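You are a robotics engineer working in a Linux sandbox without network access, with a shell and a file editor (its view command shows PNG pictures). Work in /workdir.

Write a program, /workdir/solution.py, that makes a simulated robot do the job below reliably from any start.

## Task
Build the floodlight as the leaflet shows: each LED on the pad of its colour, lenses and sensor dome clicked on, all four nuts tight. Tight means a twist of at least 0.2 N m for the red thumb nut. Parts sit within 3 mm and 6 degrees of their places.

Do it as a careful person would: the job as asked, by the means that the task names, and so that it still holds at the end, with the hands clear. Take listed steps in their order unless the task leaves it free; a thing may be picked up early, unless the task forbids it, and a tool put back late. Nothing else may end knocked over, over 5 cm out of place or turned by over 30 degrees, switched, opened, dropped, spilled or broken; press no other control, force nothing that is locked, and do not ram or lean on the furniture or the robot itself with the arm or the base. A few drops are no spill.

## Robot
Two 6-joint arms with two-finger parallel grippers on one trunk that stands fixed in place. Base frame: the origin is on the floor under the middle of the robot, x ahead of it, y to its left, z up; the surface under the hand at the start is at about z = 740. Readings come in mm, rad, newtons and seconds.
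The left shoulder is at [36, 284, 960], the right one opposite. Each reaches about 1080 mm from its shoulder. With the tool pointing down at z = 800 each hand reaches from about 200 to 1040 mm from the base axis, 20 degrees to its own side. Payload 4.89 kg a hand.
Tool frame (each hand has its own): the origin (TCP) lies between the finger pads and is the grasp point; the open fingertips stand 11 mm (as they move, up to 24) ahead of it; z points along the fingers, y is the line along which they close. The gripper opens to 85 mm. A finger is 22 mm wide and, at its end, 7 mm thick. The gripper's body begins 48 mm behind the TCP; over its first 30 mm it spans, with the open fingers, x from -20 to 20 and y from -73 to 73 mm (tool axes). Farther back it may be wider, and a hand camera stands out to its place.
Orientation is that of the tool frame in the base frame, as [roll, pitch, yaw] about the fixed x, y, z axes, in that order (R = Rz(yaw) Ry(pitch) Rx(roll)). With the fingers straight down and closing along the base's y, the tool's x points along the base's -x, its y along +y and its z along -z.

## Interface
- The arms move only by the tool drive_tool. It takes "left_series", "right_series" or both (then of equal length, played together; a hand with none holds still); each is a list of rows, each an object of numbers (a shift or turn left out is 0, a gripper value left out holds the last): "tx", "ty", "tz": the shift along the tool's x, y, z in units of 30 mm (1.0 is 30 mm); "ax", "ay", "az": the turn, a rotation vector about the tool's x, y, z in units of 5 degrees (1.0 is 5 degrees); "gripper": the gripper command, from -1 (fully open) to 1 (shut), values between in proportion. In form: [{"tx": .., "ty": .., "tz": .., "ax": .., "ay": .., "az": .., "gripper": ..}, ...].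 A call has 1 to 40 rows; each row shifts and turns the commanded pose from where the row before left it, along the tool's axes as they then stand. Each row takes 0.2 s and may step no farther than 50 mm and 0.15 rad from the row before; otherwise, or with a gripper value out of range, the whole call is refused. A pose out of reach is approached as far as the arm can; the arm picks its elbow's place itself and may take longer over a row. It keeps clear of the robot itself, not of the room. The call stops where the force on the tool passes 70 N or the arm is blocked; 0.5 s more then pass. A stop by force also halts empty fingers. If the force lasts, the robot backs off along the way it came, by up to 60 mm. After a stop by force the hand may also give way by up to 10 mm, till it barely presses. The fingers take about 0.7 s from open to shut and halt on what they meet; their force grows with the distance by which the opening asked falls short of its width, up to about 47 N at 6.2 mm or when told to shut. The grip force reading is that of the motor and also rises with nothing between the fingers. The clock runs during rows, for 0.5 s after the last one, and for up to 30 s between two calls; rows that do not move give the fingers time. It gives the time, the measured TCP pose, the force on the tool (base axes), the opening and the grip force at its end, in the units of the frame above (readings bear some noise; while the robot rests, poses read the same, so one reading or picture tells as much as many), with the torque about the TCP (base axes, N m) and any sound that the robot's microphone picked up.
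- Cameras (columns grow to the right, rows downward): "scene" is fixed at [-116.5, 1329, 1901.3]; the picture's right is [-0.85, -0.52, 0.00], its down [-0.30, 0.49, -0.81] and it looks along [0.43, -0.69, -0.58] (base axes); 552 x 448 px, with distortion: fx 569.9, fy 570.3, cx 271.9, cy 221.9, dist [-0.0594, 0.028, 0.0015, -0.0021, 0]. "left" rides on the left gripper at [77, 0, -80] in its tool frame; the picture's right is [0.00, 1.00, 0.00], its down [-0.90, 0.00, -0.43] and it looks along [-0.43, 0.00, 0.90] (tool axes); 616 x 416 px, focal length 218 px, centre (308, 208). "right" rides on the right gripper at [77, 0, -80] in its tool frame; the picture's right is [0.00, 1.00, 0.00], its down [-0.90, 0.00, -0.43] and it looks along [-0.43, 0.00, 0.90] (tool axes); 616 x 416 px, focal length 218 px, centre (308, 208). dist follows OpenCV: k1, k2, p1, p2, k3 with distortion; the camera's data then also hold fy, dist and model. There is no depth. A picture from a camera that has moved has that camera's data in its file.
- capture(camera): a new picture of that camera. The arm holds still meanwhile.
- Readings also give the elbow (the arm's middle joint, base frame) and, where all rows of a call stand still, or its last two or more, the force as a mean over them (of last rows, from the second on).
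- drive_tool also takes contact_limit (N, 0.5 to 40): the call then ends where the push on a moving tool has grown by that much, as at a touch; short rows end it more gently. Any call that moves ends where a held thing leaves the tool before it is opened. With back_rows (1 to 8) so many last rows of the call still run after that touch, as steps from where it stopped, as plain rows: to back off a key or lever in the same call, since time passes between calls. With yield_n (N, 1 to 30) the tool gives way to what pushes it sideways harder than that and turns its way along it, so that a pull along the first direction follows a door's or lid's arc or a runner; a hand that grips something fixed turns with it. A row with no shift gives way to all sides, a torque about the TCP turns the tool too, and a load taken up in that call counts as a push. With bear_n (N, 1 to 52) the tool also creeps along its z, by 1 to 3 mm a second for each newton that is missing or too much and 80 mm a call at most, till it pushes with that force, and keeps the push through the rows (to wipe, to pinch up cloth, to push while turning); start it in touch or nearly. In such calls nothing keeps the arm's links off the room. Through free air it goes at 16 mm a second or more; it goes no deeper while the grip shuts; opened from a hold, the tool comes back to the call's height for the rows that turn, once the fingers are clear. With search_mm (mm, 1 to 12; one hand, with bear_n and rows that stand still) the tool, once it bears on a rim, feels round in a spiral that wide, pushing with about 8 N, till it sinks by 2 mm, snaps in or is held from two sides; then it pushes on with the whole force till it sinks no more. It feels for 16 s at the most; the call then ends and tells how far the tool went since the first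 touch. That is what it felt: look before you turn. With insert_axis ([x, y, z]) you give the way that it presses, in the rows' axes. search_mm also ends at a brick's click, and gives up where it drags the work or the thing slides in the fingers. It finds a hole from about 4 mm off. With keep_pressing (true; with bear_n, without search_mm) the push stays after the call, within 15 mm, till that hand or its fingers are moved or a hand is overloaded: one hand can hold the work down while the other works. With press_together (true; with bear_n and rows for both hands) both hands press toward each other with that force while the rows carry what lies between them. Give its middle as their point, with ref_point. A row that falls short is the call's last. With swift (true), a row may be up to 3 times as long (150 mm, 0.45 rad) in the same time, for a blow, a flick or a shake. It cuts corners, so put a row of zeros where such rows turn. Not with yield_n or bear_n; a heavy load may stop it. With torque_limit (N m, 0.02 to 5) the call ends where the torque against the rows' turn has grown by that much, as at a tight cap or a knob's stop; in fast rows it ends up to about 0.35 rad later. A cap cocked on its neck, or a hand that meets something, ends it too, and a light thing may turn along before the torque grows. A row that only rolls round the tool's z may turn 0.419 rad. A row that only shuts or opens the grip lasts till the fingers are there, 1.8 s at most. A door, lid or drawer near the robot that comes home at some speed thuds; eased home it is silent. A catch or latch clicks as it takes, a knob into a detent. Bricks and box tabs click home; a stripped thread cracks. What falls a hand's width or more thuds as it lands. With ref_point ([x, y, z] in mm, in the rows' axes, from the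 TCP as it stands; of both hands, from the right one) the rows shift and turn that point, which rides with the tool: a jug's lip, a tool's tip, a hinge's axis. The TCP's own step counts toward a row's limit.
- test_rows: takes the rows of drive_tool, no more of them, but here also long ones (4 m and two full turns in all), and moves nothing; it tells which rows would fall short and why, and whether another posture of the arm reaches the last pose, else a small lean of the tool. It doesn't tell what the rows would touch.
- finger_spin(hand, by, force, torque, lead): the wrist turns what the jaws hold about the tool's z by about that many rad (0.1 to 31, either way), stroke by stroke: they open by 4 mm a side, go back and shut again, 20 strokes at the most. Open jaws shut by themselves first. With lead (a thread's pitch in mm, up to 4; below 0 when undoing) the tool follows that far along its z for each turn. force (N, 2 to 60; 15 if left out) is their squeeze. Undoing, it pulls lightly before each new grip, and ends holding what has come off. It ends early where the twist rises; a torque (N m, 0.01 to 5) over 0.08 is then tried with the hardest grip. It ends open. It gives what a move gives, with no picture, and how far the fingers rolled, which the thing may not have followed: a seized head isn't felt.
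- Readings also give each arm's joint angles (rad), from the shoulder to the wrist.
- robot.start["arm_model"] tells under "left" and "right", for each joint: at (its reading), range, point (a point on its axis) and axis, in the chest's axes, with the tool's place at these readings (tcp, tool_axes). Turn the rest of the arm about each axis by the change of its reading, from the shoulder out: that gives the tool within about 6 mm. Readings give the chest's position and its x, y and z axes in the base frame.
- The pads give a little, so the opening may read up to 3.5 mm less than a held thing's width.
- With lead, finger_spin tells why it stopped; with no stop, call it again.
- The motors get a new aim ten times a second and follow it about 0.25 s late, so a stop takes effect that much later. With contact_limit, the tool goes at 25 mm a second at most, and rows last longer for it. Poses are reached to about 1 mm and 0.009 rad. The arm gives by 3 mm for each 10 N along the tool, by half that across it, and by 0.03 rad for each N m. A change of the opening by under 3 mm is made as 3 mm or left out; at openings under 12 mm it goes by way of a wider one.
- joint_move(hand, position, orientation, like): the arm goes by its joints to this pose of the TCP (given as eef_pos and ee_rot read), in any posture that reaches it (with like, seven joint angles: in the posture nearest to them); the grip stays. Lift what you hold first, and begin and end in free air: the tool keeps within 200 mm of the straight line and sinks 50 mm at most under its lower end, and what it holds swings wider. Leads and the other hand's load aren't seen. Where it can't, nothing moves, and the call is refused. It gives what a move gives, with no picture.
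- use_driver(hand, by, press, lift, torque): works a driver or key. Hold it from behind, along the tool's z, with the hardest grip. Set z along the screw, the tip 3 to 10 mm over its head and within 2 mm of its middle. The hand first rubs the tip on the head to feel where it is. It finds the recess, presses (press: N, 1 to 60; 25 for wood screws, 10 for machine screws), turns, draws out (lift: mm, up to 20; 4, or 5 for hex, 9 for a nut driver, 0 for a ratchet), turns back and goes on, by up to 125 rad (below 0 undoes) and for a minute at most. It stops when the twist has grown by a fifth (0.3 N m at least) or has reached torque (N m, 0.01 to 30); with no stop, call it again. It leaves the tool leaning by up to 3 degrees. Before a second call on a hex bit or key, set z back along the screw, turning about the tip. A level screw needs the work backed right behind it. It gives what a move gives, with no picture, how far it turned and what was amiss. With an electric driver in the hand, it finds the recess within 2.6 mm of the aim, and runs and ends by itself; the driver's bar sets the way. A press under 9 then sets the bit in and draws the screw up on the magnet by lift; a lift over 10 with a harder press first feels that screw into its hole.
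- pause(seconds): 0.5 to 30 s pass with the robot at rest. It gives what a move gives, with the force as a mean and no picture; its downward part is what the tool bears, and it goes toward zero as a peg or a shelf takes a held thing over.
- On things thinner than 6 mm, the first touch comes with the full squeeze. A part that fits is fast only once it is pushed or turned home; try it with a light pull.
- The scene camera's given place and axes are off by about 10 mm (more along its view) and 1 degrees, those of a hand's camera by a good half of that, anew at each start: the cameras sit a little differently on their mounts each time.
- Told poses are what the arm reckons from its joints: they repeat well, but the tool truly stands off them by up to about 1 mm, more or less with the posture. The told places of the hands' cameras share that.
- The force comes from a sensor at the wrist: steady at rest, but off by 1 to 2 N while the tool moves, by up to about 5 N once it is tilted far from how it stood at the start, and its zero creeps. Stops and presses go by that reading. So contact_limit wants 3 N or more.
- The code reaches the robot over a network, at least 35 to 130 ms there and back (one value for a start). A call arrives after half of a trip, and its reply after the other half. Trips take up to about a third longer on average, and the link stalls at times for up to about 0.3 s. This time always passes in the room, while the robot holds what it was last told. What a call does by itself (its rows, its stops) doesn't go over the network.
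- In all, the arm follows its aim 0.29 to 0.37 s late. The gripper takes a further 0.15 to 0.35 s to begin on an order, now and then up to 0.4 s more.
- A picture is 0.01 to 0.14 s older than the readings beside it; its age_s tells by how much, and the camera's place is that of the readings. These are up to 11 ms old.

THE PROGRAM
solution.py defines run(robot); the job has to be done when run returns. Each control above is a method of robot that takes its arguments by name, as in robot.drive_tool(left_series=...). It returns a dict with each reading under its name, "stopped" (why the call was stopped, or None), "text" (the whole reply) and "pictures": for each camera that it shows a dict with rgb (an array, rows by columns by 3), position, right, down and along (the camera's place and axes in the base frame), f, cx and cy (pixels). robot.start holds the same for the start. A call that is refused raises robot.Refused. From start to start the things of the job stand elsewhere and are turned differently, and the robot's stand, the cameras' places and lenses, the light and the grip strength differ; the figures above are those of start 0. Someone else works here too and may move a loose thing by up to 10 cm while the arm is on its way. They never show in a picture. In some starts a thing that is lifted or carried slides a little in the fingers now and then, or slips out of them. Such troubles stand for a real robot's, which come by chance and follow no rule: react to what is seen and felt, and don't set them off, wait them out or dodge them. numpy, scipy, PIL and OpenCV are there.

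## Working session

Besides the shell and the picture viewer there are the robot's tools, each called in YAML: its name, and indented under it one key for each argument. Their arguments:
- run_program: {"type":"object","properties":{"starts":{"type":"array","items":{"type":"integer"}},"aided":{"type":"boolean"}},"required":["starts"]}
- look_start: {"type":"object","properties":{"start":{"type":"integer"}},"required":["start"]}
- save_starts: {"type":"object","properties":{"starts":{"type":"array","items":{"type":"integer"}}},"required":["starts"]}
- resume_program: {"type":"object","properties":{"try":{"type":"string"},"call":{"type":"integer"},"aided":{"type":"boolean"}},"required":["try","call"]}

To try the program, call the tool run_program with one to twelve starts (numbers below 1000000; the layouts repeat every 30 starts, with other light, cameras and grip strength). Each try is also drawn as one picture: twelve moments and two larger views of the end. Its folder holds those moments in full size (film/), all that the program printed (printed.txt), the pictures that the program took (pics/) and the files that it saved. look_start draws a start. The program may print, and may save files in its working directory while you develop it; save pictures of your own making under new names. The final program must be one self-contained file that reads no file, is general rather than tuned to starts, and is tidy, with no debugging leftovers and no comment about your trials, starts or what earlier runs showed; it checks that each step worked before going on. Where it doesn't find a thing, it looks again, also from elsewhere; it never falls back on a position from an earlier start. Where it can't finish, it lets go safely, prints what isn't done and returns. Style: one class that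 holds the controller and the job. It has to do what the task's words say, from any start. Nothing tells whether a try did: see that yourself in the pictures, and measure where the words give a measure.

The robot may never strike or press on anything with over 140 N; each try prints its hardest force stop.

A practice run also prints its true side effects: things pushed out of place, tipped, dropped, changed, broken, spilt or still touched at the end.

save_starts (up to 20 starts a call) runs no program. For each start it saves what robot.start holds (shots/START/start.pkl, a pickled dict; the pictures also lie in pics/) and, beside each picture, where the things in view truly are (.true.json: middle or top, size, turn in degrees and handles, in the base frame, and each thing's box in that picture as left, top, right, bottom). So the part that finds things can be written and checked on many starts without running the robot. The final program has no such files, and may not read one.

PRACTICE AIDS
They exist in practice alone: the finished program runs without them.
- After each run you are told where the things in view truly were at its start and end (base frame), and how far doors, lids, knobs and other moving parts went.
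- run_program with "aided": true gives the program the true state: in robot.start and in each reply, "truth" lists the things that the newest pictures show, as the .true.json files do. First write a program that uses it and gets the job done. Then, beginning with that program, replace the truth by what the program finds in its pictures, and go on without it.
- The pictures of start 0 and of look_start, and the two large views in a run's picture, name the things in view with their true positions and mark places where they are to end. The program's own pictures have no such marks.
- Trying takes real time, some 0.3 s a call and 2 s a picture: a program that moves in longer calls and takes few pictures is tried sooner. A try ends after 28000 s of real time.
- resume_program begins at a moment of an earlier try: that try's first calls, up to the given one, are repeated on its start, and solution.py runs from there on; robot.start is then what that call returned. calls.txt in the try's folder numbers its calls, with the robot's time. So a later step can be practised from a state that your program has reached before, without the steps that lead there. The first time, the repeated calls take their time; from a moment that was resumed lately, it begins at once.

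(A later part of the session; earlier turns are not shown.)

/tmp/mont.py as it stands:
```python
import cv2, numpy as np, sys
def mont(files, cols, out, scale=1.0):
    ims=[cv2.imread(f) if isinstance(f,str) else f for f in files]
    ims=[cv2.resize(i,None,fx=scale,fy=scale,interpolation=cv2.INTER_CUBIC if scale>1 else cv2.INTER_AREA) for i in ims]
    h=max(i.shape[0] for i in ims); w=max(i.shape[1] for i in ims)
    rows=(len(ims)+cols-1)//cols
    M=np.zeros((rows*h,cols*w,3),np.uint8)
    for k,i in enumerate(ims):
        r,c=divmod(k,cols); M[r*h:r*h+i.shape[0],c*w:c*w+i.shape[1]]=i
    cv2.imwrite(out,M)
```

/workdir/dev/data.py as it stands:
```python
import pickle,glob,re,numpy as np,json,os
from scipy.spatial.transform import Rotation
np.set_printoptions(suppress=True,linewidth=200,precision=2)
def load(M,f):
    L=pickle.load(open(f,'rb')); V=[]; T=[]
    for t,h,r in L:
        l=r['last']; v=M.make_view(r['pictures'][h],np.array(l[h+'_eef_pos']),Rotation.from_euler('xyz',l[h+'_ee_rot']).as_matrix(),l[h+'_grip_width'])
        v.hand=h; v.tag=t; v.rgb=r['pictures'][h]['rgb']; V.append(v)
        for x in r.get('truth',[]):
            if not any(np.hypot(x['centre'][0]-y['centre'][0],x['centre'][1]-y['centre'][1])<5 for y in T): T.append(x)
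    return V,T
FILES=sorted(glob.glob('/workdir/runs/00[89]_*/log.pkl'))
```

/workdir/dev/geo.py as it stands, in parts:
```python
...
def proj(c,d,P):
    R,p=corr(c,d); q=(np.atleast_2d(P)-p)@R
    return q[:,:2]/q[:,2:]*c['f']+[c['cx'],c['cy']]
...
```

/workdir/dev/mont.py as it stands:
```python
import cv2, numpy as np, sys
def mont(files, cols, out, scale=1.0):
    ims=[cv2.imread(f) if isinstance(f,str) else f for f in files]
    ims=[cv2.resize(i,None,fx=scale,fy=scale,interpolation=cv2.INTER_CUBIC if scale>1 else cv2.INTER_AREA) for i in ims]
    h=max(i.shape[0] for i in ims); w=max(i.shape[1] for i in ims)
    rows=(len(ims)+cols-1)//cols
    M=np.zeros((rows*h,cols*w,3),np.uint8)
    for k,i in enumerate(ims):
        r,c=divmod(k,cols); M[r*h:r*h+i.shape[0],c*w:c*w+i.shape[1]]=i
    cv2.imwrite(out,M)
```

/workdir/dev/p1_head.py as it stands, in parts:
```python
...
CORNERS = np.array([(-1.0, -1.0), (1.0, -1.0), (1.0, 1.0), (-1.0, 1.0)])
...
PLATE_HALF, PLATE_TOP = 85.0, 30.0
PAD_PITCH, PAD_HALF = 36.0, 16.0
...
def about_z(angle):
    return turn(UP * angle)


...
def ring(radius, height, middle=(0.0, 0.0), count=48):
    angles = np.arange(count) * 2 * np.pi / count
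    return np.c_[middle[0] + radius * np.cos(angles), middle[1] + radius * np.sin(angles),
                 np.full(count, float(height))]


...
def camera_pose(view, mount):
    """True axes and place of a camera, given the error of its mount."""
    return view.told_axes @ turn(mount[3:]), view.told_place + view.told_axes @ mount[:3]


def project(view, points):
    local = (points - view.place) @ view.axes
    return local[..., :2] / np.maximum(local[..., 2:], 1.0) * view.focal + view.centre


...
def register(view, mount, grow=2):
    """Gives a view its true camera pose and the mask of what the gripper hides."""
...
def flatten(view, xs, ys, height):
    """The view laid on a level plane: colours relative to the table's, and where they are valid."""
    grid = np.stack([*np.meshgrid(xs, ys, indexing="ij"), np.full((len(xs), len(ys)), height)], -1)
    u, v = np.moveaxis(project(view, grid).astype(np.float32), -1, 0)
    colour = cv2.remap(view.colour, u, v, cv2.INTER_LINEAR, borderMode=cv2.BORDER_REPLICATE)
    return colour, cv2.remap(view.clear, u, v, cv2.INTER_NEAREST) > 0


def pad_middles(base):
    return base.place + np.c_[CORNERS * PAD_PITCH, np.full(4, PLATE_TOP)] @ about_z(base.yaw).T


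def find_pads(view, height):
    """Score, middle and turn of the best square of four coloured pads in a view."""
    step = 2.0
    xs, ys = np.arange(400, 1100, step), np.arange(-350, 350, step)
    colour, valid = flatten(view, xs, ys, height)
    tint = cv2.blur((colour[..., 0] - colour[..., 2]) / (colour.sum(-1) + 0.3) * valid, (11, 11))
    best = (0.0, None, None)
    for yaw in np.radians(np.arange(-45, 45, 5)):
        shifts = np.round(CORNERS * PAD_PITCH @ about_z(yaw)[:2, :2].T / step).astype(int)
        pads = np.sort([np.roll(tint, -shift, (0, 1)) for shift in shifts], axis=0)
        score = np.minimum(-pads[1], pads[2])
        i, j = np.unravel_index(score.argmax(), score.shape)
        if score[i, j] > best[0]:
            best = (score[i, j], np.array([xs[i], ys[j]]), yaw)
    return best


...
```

View /workdir/dev/m.png

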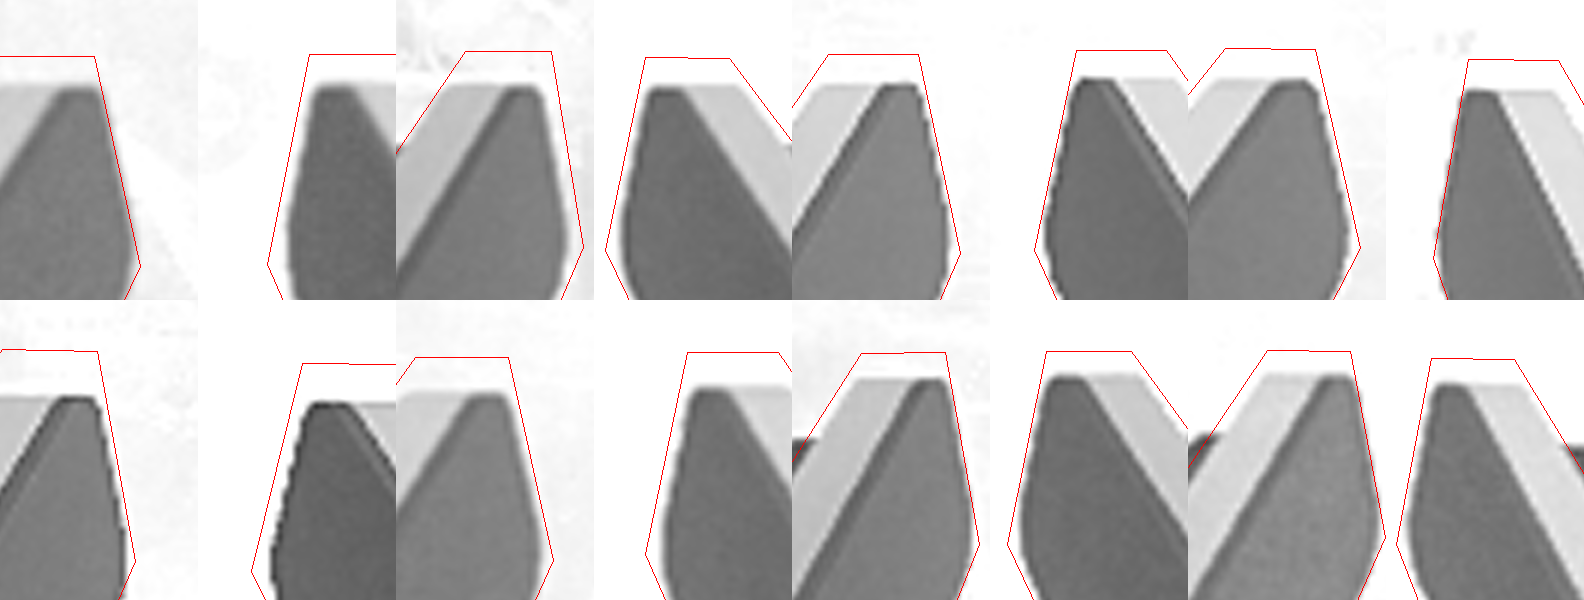

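```bash
cd /workdir/dev; python3 - <<'E'
s=open('p1_head.py').read()
a=s.index('def find_pads'); 
s=s[:a]+'''def find_pads(view, middle, span):
    """The best square of two warm and two cool pads near a place on the table."""
    step = 2.0
    xs, ys = (np.arange(c - span - 70, c + span + 70, step) for c in middle[:2])
    colour, valid = flatten(view, xs, ys, middle[2] + PLATE_TOP)
    tint = cv2.blur((colour[..., 0] - colour[..., 2]) / (colour.sum(-1) + 0.3) * valid, (15, 15))
    best = SimpleNamespace(score=0.0)
    for yaw in np.radians(np.arange(-45, 45, 5)):
        shifts = np.round(CORNERS * PAD_PITCH @ about_z(yaw)[:2, :2].T / step).astype(int)
        pads = np.sort([np.roll(tint, -shift, (0, 1)) for shift in shifts], axis=0)
        score = np.minimum(-pads[1], pads[2])
        i, j = np.unravel_index(score.argmax(), score.shape)
        if score[i, j] > best.score:
            best = SimpleNamespace(score=score[i, j], place=np.array([xs[i], ys[j], middle[2]]), yaw=yaw)
    return best if best.score > 0.15 else None


def sight_pads(view, base):
    """(index, pixel, warm) for each pad that a view shows whole."""
    step, sightings = 0.5, []
    offsets = np.arange(-40, 40.1, step)
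    for index, (x, y, z) in enumerate(pad_middles(base)):
        colour, valid = flatten(view, x + offsets, y + offsets, z)
        tint = colour[..., 0] - colour[..., 2]
        inner, outer = np.median(tint[70:91, 70:91]), np.median(tint)
        _, labels, stats, middles = cv2.connectedComponentsWithStats(
            ((tint - (inner + outer) / 2) * np.sign(inner - outer) > 0).astype(np.uint8))
        blob = labels[80, 80]
        whole = valid[cv2.dilate((labels == blob).astype(np.uint8), np.ones((7, 7))) > 0].all()
        if blob and whole and abs(np.sqrt(stats[blob, 4]) * step - 2 * PAD_HALF) < 2.5:
            dy, dx = offsets[0] + middles[blob] * step
            sightings.append((index, project(view, np.array([x + dx, y + dy, z])), inner > outer))
    return sightings


def calibrate(views, base, table=None):
    """Error of a camera's mount and the base's pose, from its pads as seen from several sides."""
    def misses(v):
        pads = pad_middles(SimpleNamespace(place=v[6:9], yaw=v[9]))
        out = [v[:3] / 60, v[3:6] * 10, [0.0 if table is None else (v[8] - table) * 5]]
        for view, sightings in zip(views, seen):
            view.axes, view.place = camera_pose(view, v[:6])
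            out += [project(view, pads[index]) - pixel for index, pixel, _ in sightings]
        return np.concatenate(out)

    values = np.r_[np.zeros(6), base.place, base.yaw]
    seen = []
    for view in views:
        guess = find_pads(register(view, values[:6], 12), base.place, 50)
        if guess:
            guess.yaw = base.yaw
        seen.append(sight_pads(view, guess) if guess else [])
    for _ in range(3):
        fit = least_squares(misses, values, loss="soft_l1", f_scale=0.3, x_scale="jac")
        values = fit.x
        base = SimpleNamespace(place=values[6:9], yaw=values[9], mount=values[:6])
        seen = [sight_pads(register(view, base.mount), base) for view in views]
    votes = [sum(1 if warm else -1 for i, _, warm in sum(seen, []) if i == index) for index in range(4)]
    base.pads = ["warm" if vote > 0 else "cool" for vote in votes]
    base.fun = fit.fun
    sound = sum(len(s) >= 2 for s in seen) >= 5 and np.percentile(np.abs(fit.fun), 90) < 0.6
    return base if sound and base.pads.count("warm") == 2 else None
'''
open('p1_head.py','w').write(s)
E
cat > t_cal.py <<'E'
from data import *
import p1_head as M, time, cv2
from types import SimpleNamespace as NS
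CAL={}
for f in FILES:
    V,T=load(M,f); t0=time.time()
    b=max(filter(None,(M.find_pads(M.register(v,np.zeros(6),12),np.array([750,0,740.]),300) for v in V if v.tag=='survey')),key=lambda a:a.score)
    o=[]
    for h in ('left','right'):
        c=M.calibrate([v for v in V if v.hand==h and v.tag in('cal','survey')],b,740)
        if c is None: print(f,h,'FAIL'); continue
        o+=[c.place,'%.2f'%np.degrees(c.yaw),len(c.fun),'%.2f'%(np.percentile(np.abs(c.fun),90))]
        CAL[f,h]=c
    print(f[-10:-8],*o)
pickle.dump(CAL,open('CAL.pkl','wb')); print(time.time()-t0)
import collections
S=collections.defaultdict(list)
for f in FILES:
    V,T=load(M,f)
    for v in V:
        M.register(v,CAL[f,v.hand].mount)
        for t in T:
            n=t['name']; c=np.array(t['centre']); top=t['foot_top_z'][1]
            if np.hypot(*(c-v.place)[:2])>0.8*(v.place[2]-740): continue
            r={'warm flood led':15.5,'cool flood led':15.5,'flood lens':22,'red thumb nut':8,'flood reflector':15}.get(n)
            if 'front' in n: r=17; top=743
            if not r: continue
            for nm,P in ((n,M.ring(r,top,c[:2])),)+((('lens glass',M.ring(8,745,c[:2])),) if 'lens' in n else ())+((('around '+n,M.ring(r+17,740,c[:2])),) if 'refl' in n else ()):
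                uv=M.project(v,P)
                if M.map_coordinates(v.clear,uv.T[::-1],order=0).all():
                    col=np.array([M.map_coordinates(v.colour[...,k],uv.T[::-1],order=1) for k in range(3)])
                    S[nm].append(np.r_[np.median(col,1),col[1].std()])
for k,a in S.items(): print(k,len(a),*np.percentile(a,[1,50,99],axis=0))
E
python3 t_cal.py
```

```text
17 [799.91 -35.02 740.01] 0.02 77 0.35 [799.76 -35.13 740.  ] -0.05 85 0.22
t3 [850.09  14.72 740.01] 0.09 73 0.39 [850.3   14.28 740.01] -0.11 83 0.26
32 [700.32  14.05 739.99] -0.09 85 0.23 [700.32  14.25 740.  ] 0.05 83 0.22
35 [850.77 -34.65 740.  ] 0.11 79 0.33 [850.51 -35.04 740.01] -0.18 83 0.38
36 [800.38 -84.73 740.01] 0.05 79 0.26 [800.73 -84.89 740.01] -0.04 85 0.21
38 [750.14 -85.25 740.  ] 0.07 81 0.19 [750.22 -85.78 740.03] -0.08 87 0.27
45 [649.95  14.87 740.  ] 0.01 85 0.27 [649.55  14.47 739.98] -0.00 81 0.28
52 [800.32  16.02 740.  ] 0.09 87 0.23 [799.82  15.12 740.01] 0.06 85 0.23
53 [850.2  -35.24 740.01] 0.05 81 0.33 [849.61 -35.3  740.  ] -0.02 77 0.23
55 [801.01 -34.8  740.02] 0.03 83 0.33 [800.52 -35.57 740.01] -0.03 87 0.21
2.3889777660369873
cool flood led 162 [0.34 0.63 1.14 0.01] [0.43 0.75 1.35 0.02] [0.67 0.99 1.69 0.04]
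flood lens 176 [0.23 0.24 0.26 0.01] [0.3  0.32 0.36 0.02] [0.51 0.55 0.66 0.08]
lens glass 201 [0.61 0.63 0.69 0.01] [0.73 0.75 0.8  0.04] [0.91 0.94 1.04 0.4 ]
flood reflector 210 [0.66 0.72 0.83 0.24] [0.81 0.87 1.02 0.41] [1.05 1.12 1.29 0.56]
around flood reflector 199 [0.72 0.72 0.73 0.09] [0.86 0.87 0.9  0.24] [1.02 1.05 1.12 0.41]
warm flood led 148 [1.04 0.6  0.3  0.01] [1.23 0.73 0.4  0.02] [1.45 0.97 0.74 0.05]
floodlight front 42 [0.22 0.24 0.27 0.03] [0.28 0.31 0.37 0.23] [0.34 0.37 0.44 0.32]
red thumb nut 151 [0.67 0.14 0.1  0.  ] [0.84 0.21 0.18 0.01] [1.77 0.54 0.53 0.07]
```

```bash
cd /workdir/dev; python3 - <<'E'
from geo import *
L=pickle.load(open('../runs/003_start0/log.pkl','rb')); D=pickle.load(open('D0.pkl','rb'))['right']
C=[L[i][2]['pictures']['right'] for i in (1,2,3)]
f=lambda p:np.array([615.75-p[0]/2,415.75-p[1]/2])
for name,o in dict(BL=[(0,(301,582)),(1,(416,586)),(2,(536,585))],BR=[(0,(840,575)),(1,(958,583)),(2,(1074,577))],TL=[(0,(268,175)),(2,(526,177))]).items():
    s=least_squares(lambda P:np.concatenate([proj(C[i],D,P)[0]-f(p) for i,p in o]),[950,0,800]); print(name,s.x,s.fun)
E
cat > t_mos.py <<'E'
from data import *
import p1_head as M, cv2
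CAL=pickle.load(open('CAL.pkl','rb')); ims=[]
for f in FILES[:8]:
    V,T=load(M,f); xs=np.arange(1200,250,-3.); ys=np.arange(700,-750,-3.)
    A=0;W=0
    for v in V:
        if v.tag not in('survey','cal'): continue
        M.register(v,CAL[f,v.hand].mount); c,ok=M.flatten(v,xs,ys,745)
        d2=((xs-v.place[0])**2)[:,None]+((ys-v.place[1])**2)[None]; h=v.place[2]-740
        w=ok*(h*h/(h*h+d2))**6; A=A+c*w[...,None]; W=W+w
    ims.append((np.clip(A/(W[...,None]+1e-9)*150,0,255)).astype(np.uint8)[:,:,::-1])
from mont import mont
mont(ims,4,'m.png')
E
python3 t_mos.py
```

```text
BL [890.306  98.12  746.615] [ 0.224 -0.371 -0.448  0.284  0.222  0.079]
BR [ 898.459 -320.534  747.045] [ 0.126 -0.03  -0.246 -0.098  0.123  0.128]
TL [1038.6     99.65  1006.516] [-0.    -0.078  0.     0.078]
```

View /workdir/dev/m.png

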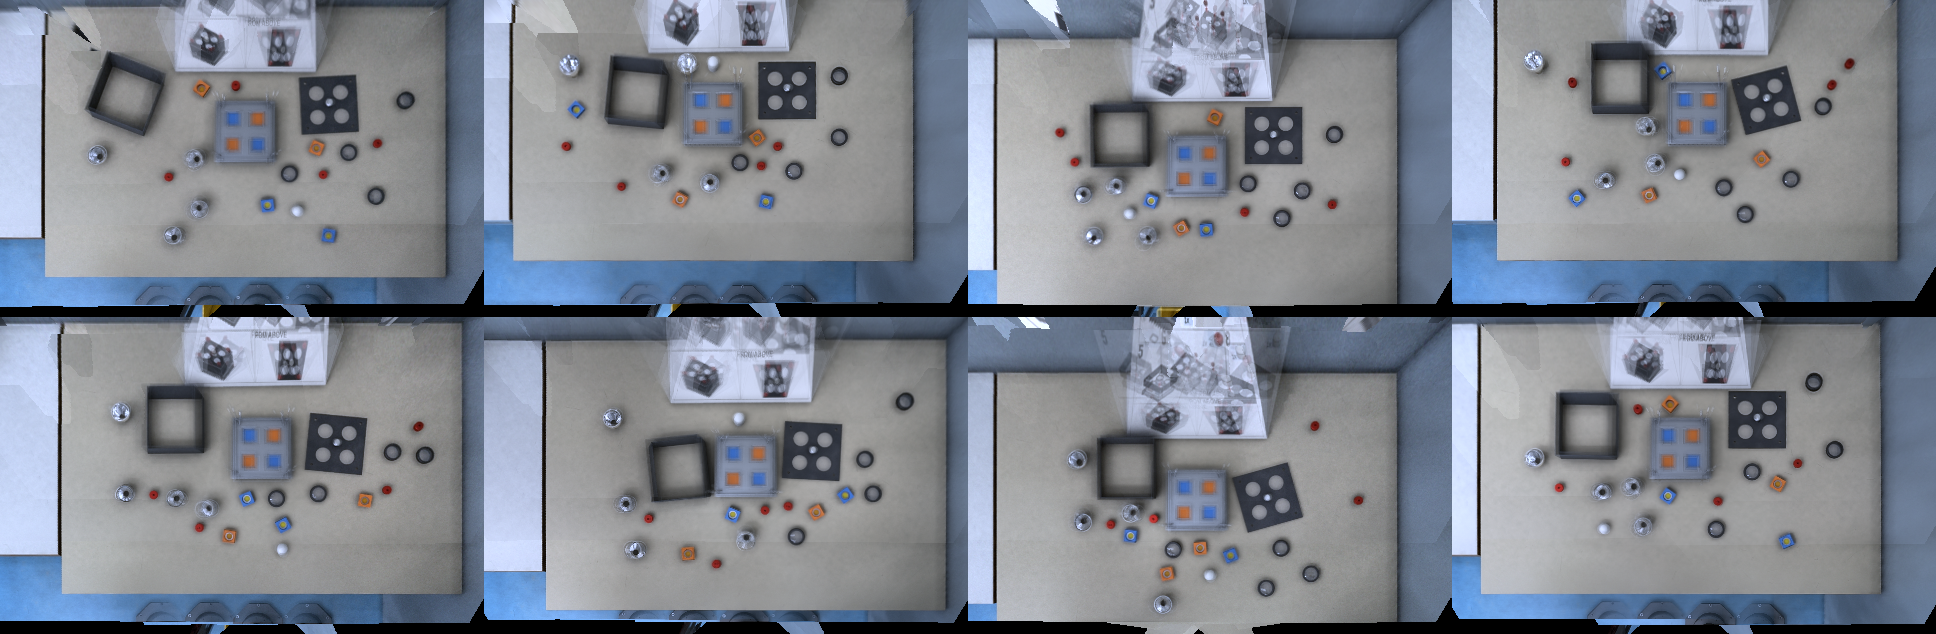

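```bash
cd /workdir; ls; ls dev runs; cat dev/p1_head.py
```

```text
dev
pics
runs
shots
solution.py
start0
dev:
CAL.pkl
D0.pkl
cal0.py
data.py
geo.py
lib0.py
m.png
m2.png
mont.py
p1_head.py
t_cal.py
t_mos.py

runs:
003_start0
004_start0
005_start0
006_start0
007_start0
008_start17
008_start3
009_start32
009_start35
009_start36
009_start38
009_start45
009_start52
009_start53
009_start55
"""Builds the floodlight of the leaflet with two arms and their hand cameras.

Lengths are in mm, angles in rad. A part's place is the middle of its underside.
"""
from types import SimpleNamespace

import cv2
import numpy as np
from scipy.ndimage import map_coordinates
from scipy.optimize import least_squares
from scipy.spatial.transform import Rotation

SIDE = {"left": 1.0, "right": -1.0}
UP = np.array([0.0, 0.0, 1.0])
CORNERS = np.array([(-1.0, -1.0), (1.0, -1.0), (1.0, 1.0), (-1.0, 1.0)])

# The base, with heights over the table.
PLATE_HALF, PLATE_TOP = 85.0, 30.0
PAD_PITCH, PAD_HALF = 36.0, 16.0
STUD_PITCH, STUD_TOP = 68.0, 92.0


# ---------------------------------------------------------------- geometry

def turn(vector):
    return Rotation.from_rotvec(vector).as_matrix()


def about_z(angle):
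    return turn(UP * angle)


def wrap(angle, period=2 * np.pi):
    return (angle + period / 2) % period - period / 2


def tool_axes(yaw, lean=0.0):
    """Fingers down; a positive lean swings them away from the camera's side."""
    return about_z(yaw) @ turn([0.0, -lean, 0.0]) @ np.diag([-1.0, 1.0, -1.0])


def tip_length(opening):
    """How far the fingertips stand ahead of the TCP."""
    return np.sqrt(53.7 ** 2 - (opening / 2 - 7.0) ** 2) - 29.4


def ring(radius, height, middle=(0.0, 0.0), count=48):
    angles = np.arange(count) * 2 * np.pi / count
    return np.c_[middle[0] + radius * np.cos(angles), middle[1] + radius * np.sin(angles),
                 np.full(count, float(height))]


def square(half, height, middle=(0.0, 0.0)):
    return np.c_[CORNERS * half + middle, np.full(4, float(height))]


def box(xs, ys, zs):
    return np.array([(x, y, z) for x in xs for y in ys for z in zs], float)


def gripper_hulls(opening):
    """Convex pieces of the gripper that its camera sees, in tool axes."""
    tip, half = tip_length(opening), opening / 2
    pieces = [box((-20, 20), (-30, 30), (-46, -80))]
    for s in (-1, 1):
        pieces.append(box((-11, 11), (s * half, s * (half + 7.5)), (tip, tip - 38)))
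        pieces.append(box((-8, 8), (s * half, s * (half + 14)), (tip - 6, tip - 38)))
        pieces.append(np.r_[box((-17, 17), (s * (half - 1), s * (half + 27)), (tip - 37, tip - 48)),
                            box((-20, 20), (s * 5, s * 78), (-62, -80))])
    return pieces


# ---------------------------------------------------------------- pictures

def camera_pose(view, mount):
    """True axes and place of a camera, given the error of its mount."""
    return view.told_axes @ turn(mount[3:]), view.told_place + view.told_axes @ mount[:3]


def project(view, points):
    local = (points - view.place) @ view.axes
    return local[..., :2] / np.maximum(local[..., 2:], 1.0) * view.focal + view.centre


def paint_out(view, points, grow=2):
    """Marks the pixels behind a convex body as useless."""
    hull = cv2.convexHull(np.round(project(view, points)).astype(np.int32))
    cv2.fillConvexPoly(view.clear, hull, 0)
    cv2.polylines(view.clear, [hull], True, 0, 2 * grow + 1)


def make_view(picture, tcp, axes, opening):
    told = np.array([picture["right"], picture["down"], picture["along"]], float).T
    rgb = picture["rgb"].astype(np.float32)
    r, g, b = rgb[:240:2, ::2].reshape(-1, 3).T
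    beige = (r > 0.93 * g) & (r < 1.45 * g) & (b < 0.93 * g) & (b > 0.6 * g) & (g > 50)
    table = np.median(np.c_[r, g, b][beige] if beige.sum() > 500 else rgb.reshape(-1, 3), axis=0)
    return SimpleNamespace(
        colour=(rgb / table).astype(np.float32), told_axes=Rotation.from_matrix(told).as_matrix(),
        told_place=np.array(picture["position"], float), focal=picture["f"],
        centre=np.array([picture["cx"] - 0.5, picture["cy"] - 0.5]),
        tcp=tcp, tool=axes, opening=opening)


def register(view, mount, grow=2):
    """Gives a view its true camera pose and the mask of what the gripper hides."""
    view.axes, view.place = camera_pose(view, mount)
    view.clear = np.ones(view.colour.shape[:2], np.uint8)
    for piece in gripper_hulls(view.opening):
        paint_out(view, view.tcp + piece @ view.tool.T, grow)
    return view


def flatten(view, xs, ys, height):
    """The view laid on a level plane: colours relative to the table's, and where they are valid."""
    grid = np.stack([*np.meshgrid(xs, ys, indexing="ij"), np.full((len(xs), len(ys)), height)], -1)
    u, v = np.moveaxis(project(view, grid).astype(np.float32), -1, 0)
    colour = cv2.remap(view.colour, u, v, cv2.INTER_LINEAR, borderMode=cv2.BORDER_REPLICATE)
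    return colour, cv2.remap(view.clear, u, v, cv2.INTER_NEAREST) > 0


def pad_middles(base):
    return base.place + np.c_[CORNERS * PAD_PITCH, np.full(4, PLATE_TOP)] @ about_z(base.yaw).T


def find_pads(view, middle, span):
    """The best square of two warm and two cool pads near a place on the table."""
    step = 2.0
    xs, ys = (np.arange(c - span - 70, c + span + 70, step) for c in middle[:2])
    colour, valid = flatten(view, xs, ys, middle[2] + PLATE_TOP)
    tint = cv2.blur((colour[..., 0] - colour[..., 2]) / (colour.sum(-1) + 0.3) * valid, (15, 15))
    best = SimpleNamespace(score=0.0)
    for yaw in np.radians(np.arange(-45, 45, 5)):
        shifts = np.round(CORNERS * PAD_PITCH @ about_z(yaw)[:2, :2].T / step).astype(int)
        pads = np.sort([np.roll(tint, -shift, (0, 1)) for shift in shifts], axis=0)
        score = np.minimum(-pads[1], pads[2])
        i, j = np.unravel_index(score.argmax(), score.shape)
        if score[i, j] > best.score:
            best = SimpleNamespace(score=score[i, j], place=np.array([xs[i], ys[j], middle[2]]), yaw=yaw)
    return best if best.score > 0.15 else None


def sight_pads(view, base):
    """(index, pixel, warm) for each pad that a view shows whole."""
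    step, sightings = 0.5, []
    offsets = np.arange(-40, 40.1, step)
    for index, (x, y, z) in enumerate(pad_middles(base)):
        colour, valid = flatten(view, x + offsets, y + offsets, z)
        tint = colour[..., 0] - colour[..., 2]
        inner, outer = np.median(tint[70:91, 70:91]), np.median(tint)
        _, labels, stats, middles = cv2.connectedComponentsWithStats(
            ((tint - (inner + outer) / 2) * np.sign(inner - outer) > 0).astype(np.uint8))
        blob = labels[80, 80]
        whole = valid[cv2.dilate((labels == blob).astype(np.uint8), np.ones((7, 7))) > 0].all()
        if blob and whole and abs(np.sqrt(stats[blob, 4]) * step - 2 * PAD_HALF) < 2.5:
            dy, dx = offsets[0] + middles[blob] * step
            sightings.append((index, project(view, np.array([x + dx, y + dy, z])), inner > outer))
    return sightings


def calibrate(views, base, table=None):
    """Error of a camera's mount and the base's pose, from its pads as seen from several sides."""
    def misses(v):
        pads = pad_middles(SimpleNamespace(place=v[6:9], yaw=v[9]))
        out = [v[:3] / 60, v[3:6] * 10, [0.0 if table is None else (v[8] - table) * 5]]
        for view, sightings in zip(views, seen):
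            view.axes, view.place = camera_pose(view, v[:6])
            out += [project(view, pads[index]) - pixel for index, pixel, _ in sightings]
        return np.concatenate(out)

    values = np.r_[np.zeros(6), base.place, base.yaw]
    seen = []
    for view in views:
        guess = find_pads(register(view, values[:6], 12), base.place, 50)
        if guess:
            guess.yaw = base.yaw
        seen.append(sight_pads(view, guess) if guess else [])
    for _ in range(3):
        fit = least_squares(misses, values, loss="soft_l1", f_scale=0.3, x_scale="jac")
        values = fit.x
        base = SimpleNamespace(place=values[6:9], yaw=values[9], mount=values[:6])
        seen = [sight_pads(register(view, base.mount), base) for view in views]
    votes = [sum(1 if warm else -1 for i, _, warm in sum(seen, []) if i == index) for index in range(4)]
    base.pads = ["warm" if vote > 0 else "cool" for vote in votes]
    base.fun = fit.fun
    sound = sum(len(s) >= 2 for s in seen) >= 5 and np.percentile(np.abs(fit.fun), 90) < 0.6
    return base if sound and base.pads.count("warm") == 2 else None
```

```bash
cd /workdir; cat dev/lib0.py; cat dev/data.py; cat dev/t_cal.py; cat dev/t_mos.py; cat dev/mont.py; cat solution.py | tail -60
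```

```text
import numpy as np, pickle
np.set_printoptions(suppress=True,precision=2,linewidth=200)
from scipy.spatial.transform import Rotation as Rot

def down(yaw=0.0, pitch=0.0):
    """tool pointing down, yaw about base z; pitch>0 swings the fingers forward"""
    R0=np.diag([-1.,1.,-1.])
    return Rot.from_euler('z',yaw).as_matrix()@Rot.from_euler('y',-pitch).as_matrix()@R0
class X:
    def __init__(s,robot):
        s.r=robot; s.last=robot.start; s.n=0; s.log=[]
    def pose(s,h):
        return np.array(s.last[h+'_eef_pos'],float), Rot.from_euler('xyz',s.last[h+'_ee_rot']).as_matrix()
    def rows(s,h,p1,R1,step=45,rstep=0.14,g=None):
        p,R=s.pose(h)
        if R1 is None: R1=R
        p1=np.array(p1,float)
        rv=Rot.from_matrix(R.T@R1).as_rotvec()
        n=int(max(1,np.ceil(np.linalg.norm(p1-p)/step),np.ceil(np.linalg.norm(rv)/rstep)))
        rows=[]
        for k in range(n):
            Rk=R@Rot.from_rotvec(rv*k/n).as_matrix()
            t=Rk.T@(p1-p)/n/30; a=np.degrees(rv/n)/5
            row=dict(tx=t[0],ty=t[1],tz=t[2],ax=a[0],ay=a[1],az=a[2])
            row={k:float(v) for k,v in row.items()}
            if g is not None: row['gripper']=g
            rows.append(row)
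        return rows
    def drive(s,h,rows,**kw):
        s.last=s.r.drive_tool(**{h+'_series':rows},**kw)
        return s.last
    def move(s,h,p,R=None,g=None,step=45,**kw):
        rows=s.rows(h,p,R,g=g,step=step)
        while rows:
            r=s.drive(h,rows[:40],**kw); rows=rows[40:]
        q,Q=s.pose(h)
        if r['stopped'] or np.abs(q-p).max()>2: print('move',h,np.round(p,1),'->',q,'F',r[h+'_force'],r['stopped'],'t',r['time_s'])
        return r
    def grip(s,h,w):
        r=s.drive(h,[dict(gripper=float(1-2*w/85))])
        print('grip',h,w,r[h+'_grip_width'],r[h+'_grip_force'])
        return r
    def cap(s,c,tag=''):
        r=s.r.capture(camera=c)
        r=dict(r); r['last']={k:v for k,v in s.last.items() if k!='pictures'}
        s.log.append((tag,c,r))
        return r
    def save(s):
        pickle.dump(s.log,open('log.pkl','wb'))
import pickle,glob,re,numpy as np,json,os
from scipy.spatial.transform import Rotation
np.set_printoptions(suppress=True,linewidth=200,precision=2)
def load(M,f):
    L=pickle.load(open(f,'rb')); V=[]; T=[]
    for t,h,r in L:
        l=r['last']; v=M.make_view(r['pictures'][h],np.array(l[h+'_eef_pos']),Rotation.from_euler('xyz',l[h+'_ee_rot']).as_matrix(),l[h+'_grip_width'])
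        v.hand=h; v.tag=t; v.rgb=r['pictures'][h]['rgb']; V.append(v)
        for x in r.get('truth',[]):
            if not any(np.hypot(x['centre'][0]-y['centre'][0],x['centre'][1]-y['centre'][1])<5 for y in T): T.append(x)
    return V,T
FILES=sorted(glob.glob('/workdir/runs/00[89]_*/log.pkl'))
from data import *
import p1_head as M, time, cv2
from types import SimpleNamespace as NS
CAL={}
for f in FILES:
    V,T=load(M,f); t0=time.time()
    b=max(filter(None,(M.find_pads(M.register(v,np.zeros(6),12),np.array([750,0,740.]),300) for v in V if v.tag=='survey')),key=lambda a:a.score)
    o=[]
    for h in ('left','right'):
        c=M.calibrate([v for v in V if v.hand==h and v.tag in('cal','survey')],b,740)
        if c is None: print(f,h,'FAIL'); continue
        o+=[c.place,'%.2f'%np.degrees(c.yaw),len(c.fun),'%.2f'%(np.percentile(np.abs(c.fun),90))]
        CAL[f,h]=c
    print(f[-10:-8],*o)
pickle.dump(CAL,open('CAL.pkl','wb')); print(time.time()-t0)
import collections
S=collections.defaultdict(list)
for f in FILES:
    V,T=load(M,f)
    for v in V:
        M.register(v,CAL[f,v.hand].mount)
        for t in T:
            n=t['name']; c=np.array(t['centre']); top=t['foot_top_z'][1]
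            if np.hypot(*(c-v.place)[:2])>0.8*(v.place[2]-740): continue
            r={'warm flood led':15.5,'cool flood led':15.5,'flood lens':22,'red thumb nut':8,'flood reflector':15}.get(n)
            if 'front' in n: r=17; top=743
            if not r: continue
            for nm,P in ((n,M.ring(r,top,c[:2])),)+((('lens glass',M.ring(8,745,c[:2])),) if 'lens' in n else ())+((('around '+n,M.ring(r+17,740,c[:2])),) if 'refl' in n else ()):
                uv=M.project(v,P)
                if M.map_coordinates(v.clear,uv.T[::-1],order=0).all():
                    col=np.array([M.map_coordinates(v.colour[...,k],uv.T[::-1],order=1) for k in range(3)])
                    S[nm].append(np.r_[np.median(col,1),col[1].std()])
for k,a in S.items(): print(k,len(a),*np.percentile(a,[1,50,99],axis=0))
from data import *
import p1_head as M, cv2
CAL=pickle.load(open('CAL.pkl','rb')); ims=[]
for f in FILES[:8]:
    V,T=load(M,f); xs=np.arange(1200,250,-3.); ys=np.arange(700,-750,-3.)
    A=0;W=0
    for v in V:
        if v.tag not in('survey','cal'): continue
        M.register(v,CAL[f,v.hand].mount); c,ok=M.flatten(v,xs,ys,745)
        d2=((xs-v.place[0])**2)[:,None]+((ys-v.place[1])**2)[None]; h=v.place[2]-740
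        w=ok*(h*h/(h*h+d2))**6; A=A+c*w[...,None]; W=W+w
    ims.append((np.clip(A/(W[...,None]+1e-9)*150,0,255)).astype(np.uint8)[:,:,::-1])
from mont import mont
mont(ims,4,'m.png')
import cv2, numpy as np, sys
def mont(files, cols, out, scale=1.0):
    ims=[cv2.imread(f) if isinstance(f,str) else f for f in files]
    ims=[cv2.resize(i,None,fx=scale,fy=scale,interpolation=cv2.INTER_CUBIC if scale>1 else cv2.INTER_AREA) for i in ims]
    h=max(i.shape[0] for i in ims); w=max(i.shape[1] for i in ims)
    rows=(len(ims)+cols-1)//cols
    M=np.zeros((rows*h,cols*w,3),np.uint8)
    for k,i in enumerate(ims):
        r,c=divmod(k,cols); M[r*h:r*h+i.shape[0],c*w:c*w+i.shape[1]]=i
    cv2.imwrite(out,M)
            row={k:float(v) for k,v in row.items()}
            if g is not None: row['gripper']=g
            rows.append(row)
        return rows
    def drive(s,h,rows,**kw):
        s.last=s.r.drive_tool(**{h+'_series':rows},**kw)
        return s.last
    def move(s,h,p,R=None,g=None,step=45,**kw):
        rows=s.rows(h,p,R,g=g,step=step)
        while rows:
            r=s.drive(h,rows[:40],**kw); rows=rows[40:]
        q,Q=s.pose(h)
        if r['stopped'] or np.abs(q-p).max()>2: print('move',h,np.round(p,1),'->',q,'F',r[h+'_force'],r['stopped'],'t',r['time_s'])
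        return r
    def grip(s,h,w):
        r=s.drive(h,[dict(gripper=float(1-2*w/85))])
        print('grip',h,w,r[h+'_grip_width'],r[h+'_grip_force'])
        return r
    def cap(s,c,tag=''):
        r=s.r.capture(camera=c)
        r=dict(r); r['last']={k:v for k,v in s.last.items() if k!='pictures'}
        s.log.append((tag,c,r))
        return r
    def save(s):
        pickle.dump(s.log,open('log.pkl','wb'))
import cv2
def find_base(c):
    C=np.array([c['right'],c['down'],c['along']]).T; p=c['position']
    xs=np.arange(500,1000,2.); ys=np.arange(-250,250,2.)
    Y,X_=np.meshgrid(ys,xs); q=(np.stack([X_,Y,np.full_like(Y,770)],-1)-p)@C
    uv=(q[...,:2]/q[...,2:]*c['f']+[c['cx'],c['cy']]).astype(np.float32)
    im=cv2.remap(c['rgb'],uv[...,0],uv[...,1],cv2.INTER_LINEAR).astype(np.float32)
    s=(im[...,0]-im[...,2])/(im.sum(-1)+30); s=cv2.blur(s,(11,11))
    sh=lambda a,b:np.roll(s,(-a*18,-b*18),(0,1))
    sc=np.minimum(np.minimum(sh(-1,1),sh(1,-1))-0.15,np.minimum(-sh(1,1),-sh(-1,-1)))
    i,j=np.unravel_index(sc.argmax(),sc.shape); return sc.max(),xs[i],ys[j]
def run(robot):
    x=X(robot); best=(-9,)
    park={'left':[430,400,1050],'right':[430,-350,1050]}
    x.move('left',park['left'],down())
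    for h,s in (('right',-1),('left',1)):
        for px,py,pit in ((480,330,0),(480,110,0),(720,110,0),(800,250,0.15),(720,330,0)):
            x.move(h,[px,s*py,1010],down(0,pit)); r=x.cap(h,'survey')
            best=max(best,find_base(r['pictures'][h]))
        _,bx,by=best
        cx=min(bx+10,770)
        for dx,dy,z,yw,pit in ((0,0,890,0,0),(0,0,890,100,0),(-20,40,980,50,0),(-20,-40,980,-50,0),(0,0,890,-100,0),(-70,0,890,0,0.6)):
            x.move(h,[cx+dx,by+dy,z],down(np.radians(yw),pit)); x.cap(h,'cal')
        x.move(h,[cx-70,by,950],down())
        T=[t for tag,hh,r in x.log if hh==h for t in r.get('truth',[])]
        seen=set()
        for t in T:
            n=t['name'].split()[-1]; c=t['centre']
            if n in seen or c[1]*s<-30 or c[1]<-330 or np.hypot(c[0]-60,c[1]-s*420)>860 or n in('shell','base'): continue
            seen.add(n); x.move(h,[c[0],c[1],880],down()); x.cap(h,'hover '+n)
        x.move(h,park[h],down())
    print(best)
    for tag,h,r in x.log:
        r['last'].pop('truth',None)
    x.save()
```

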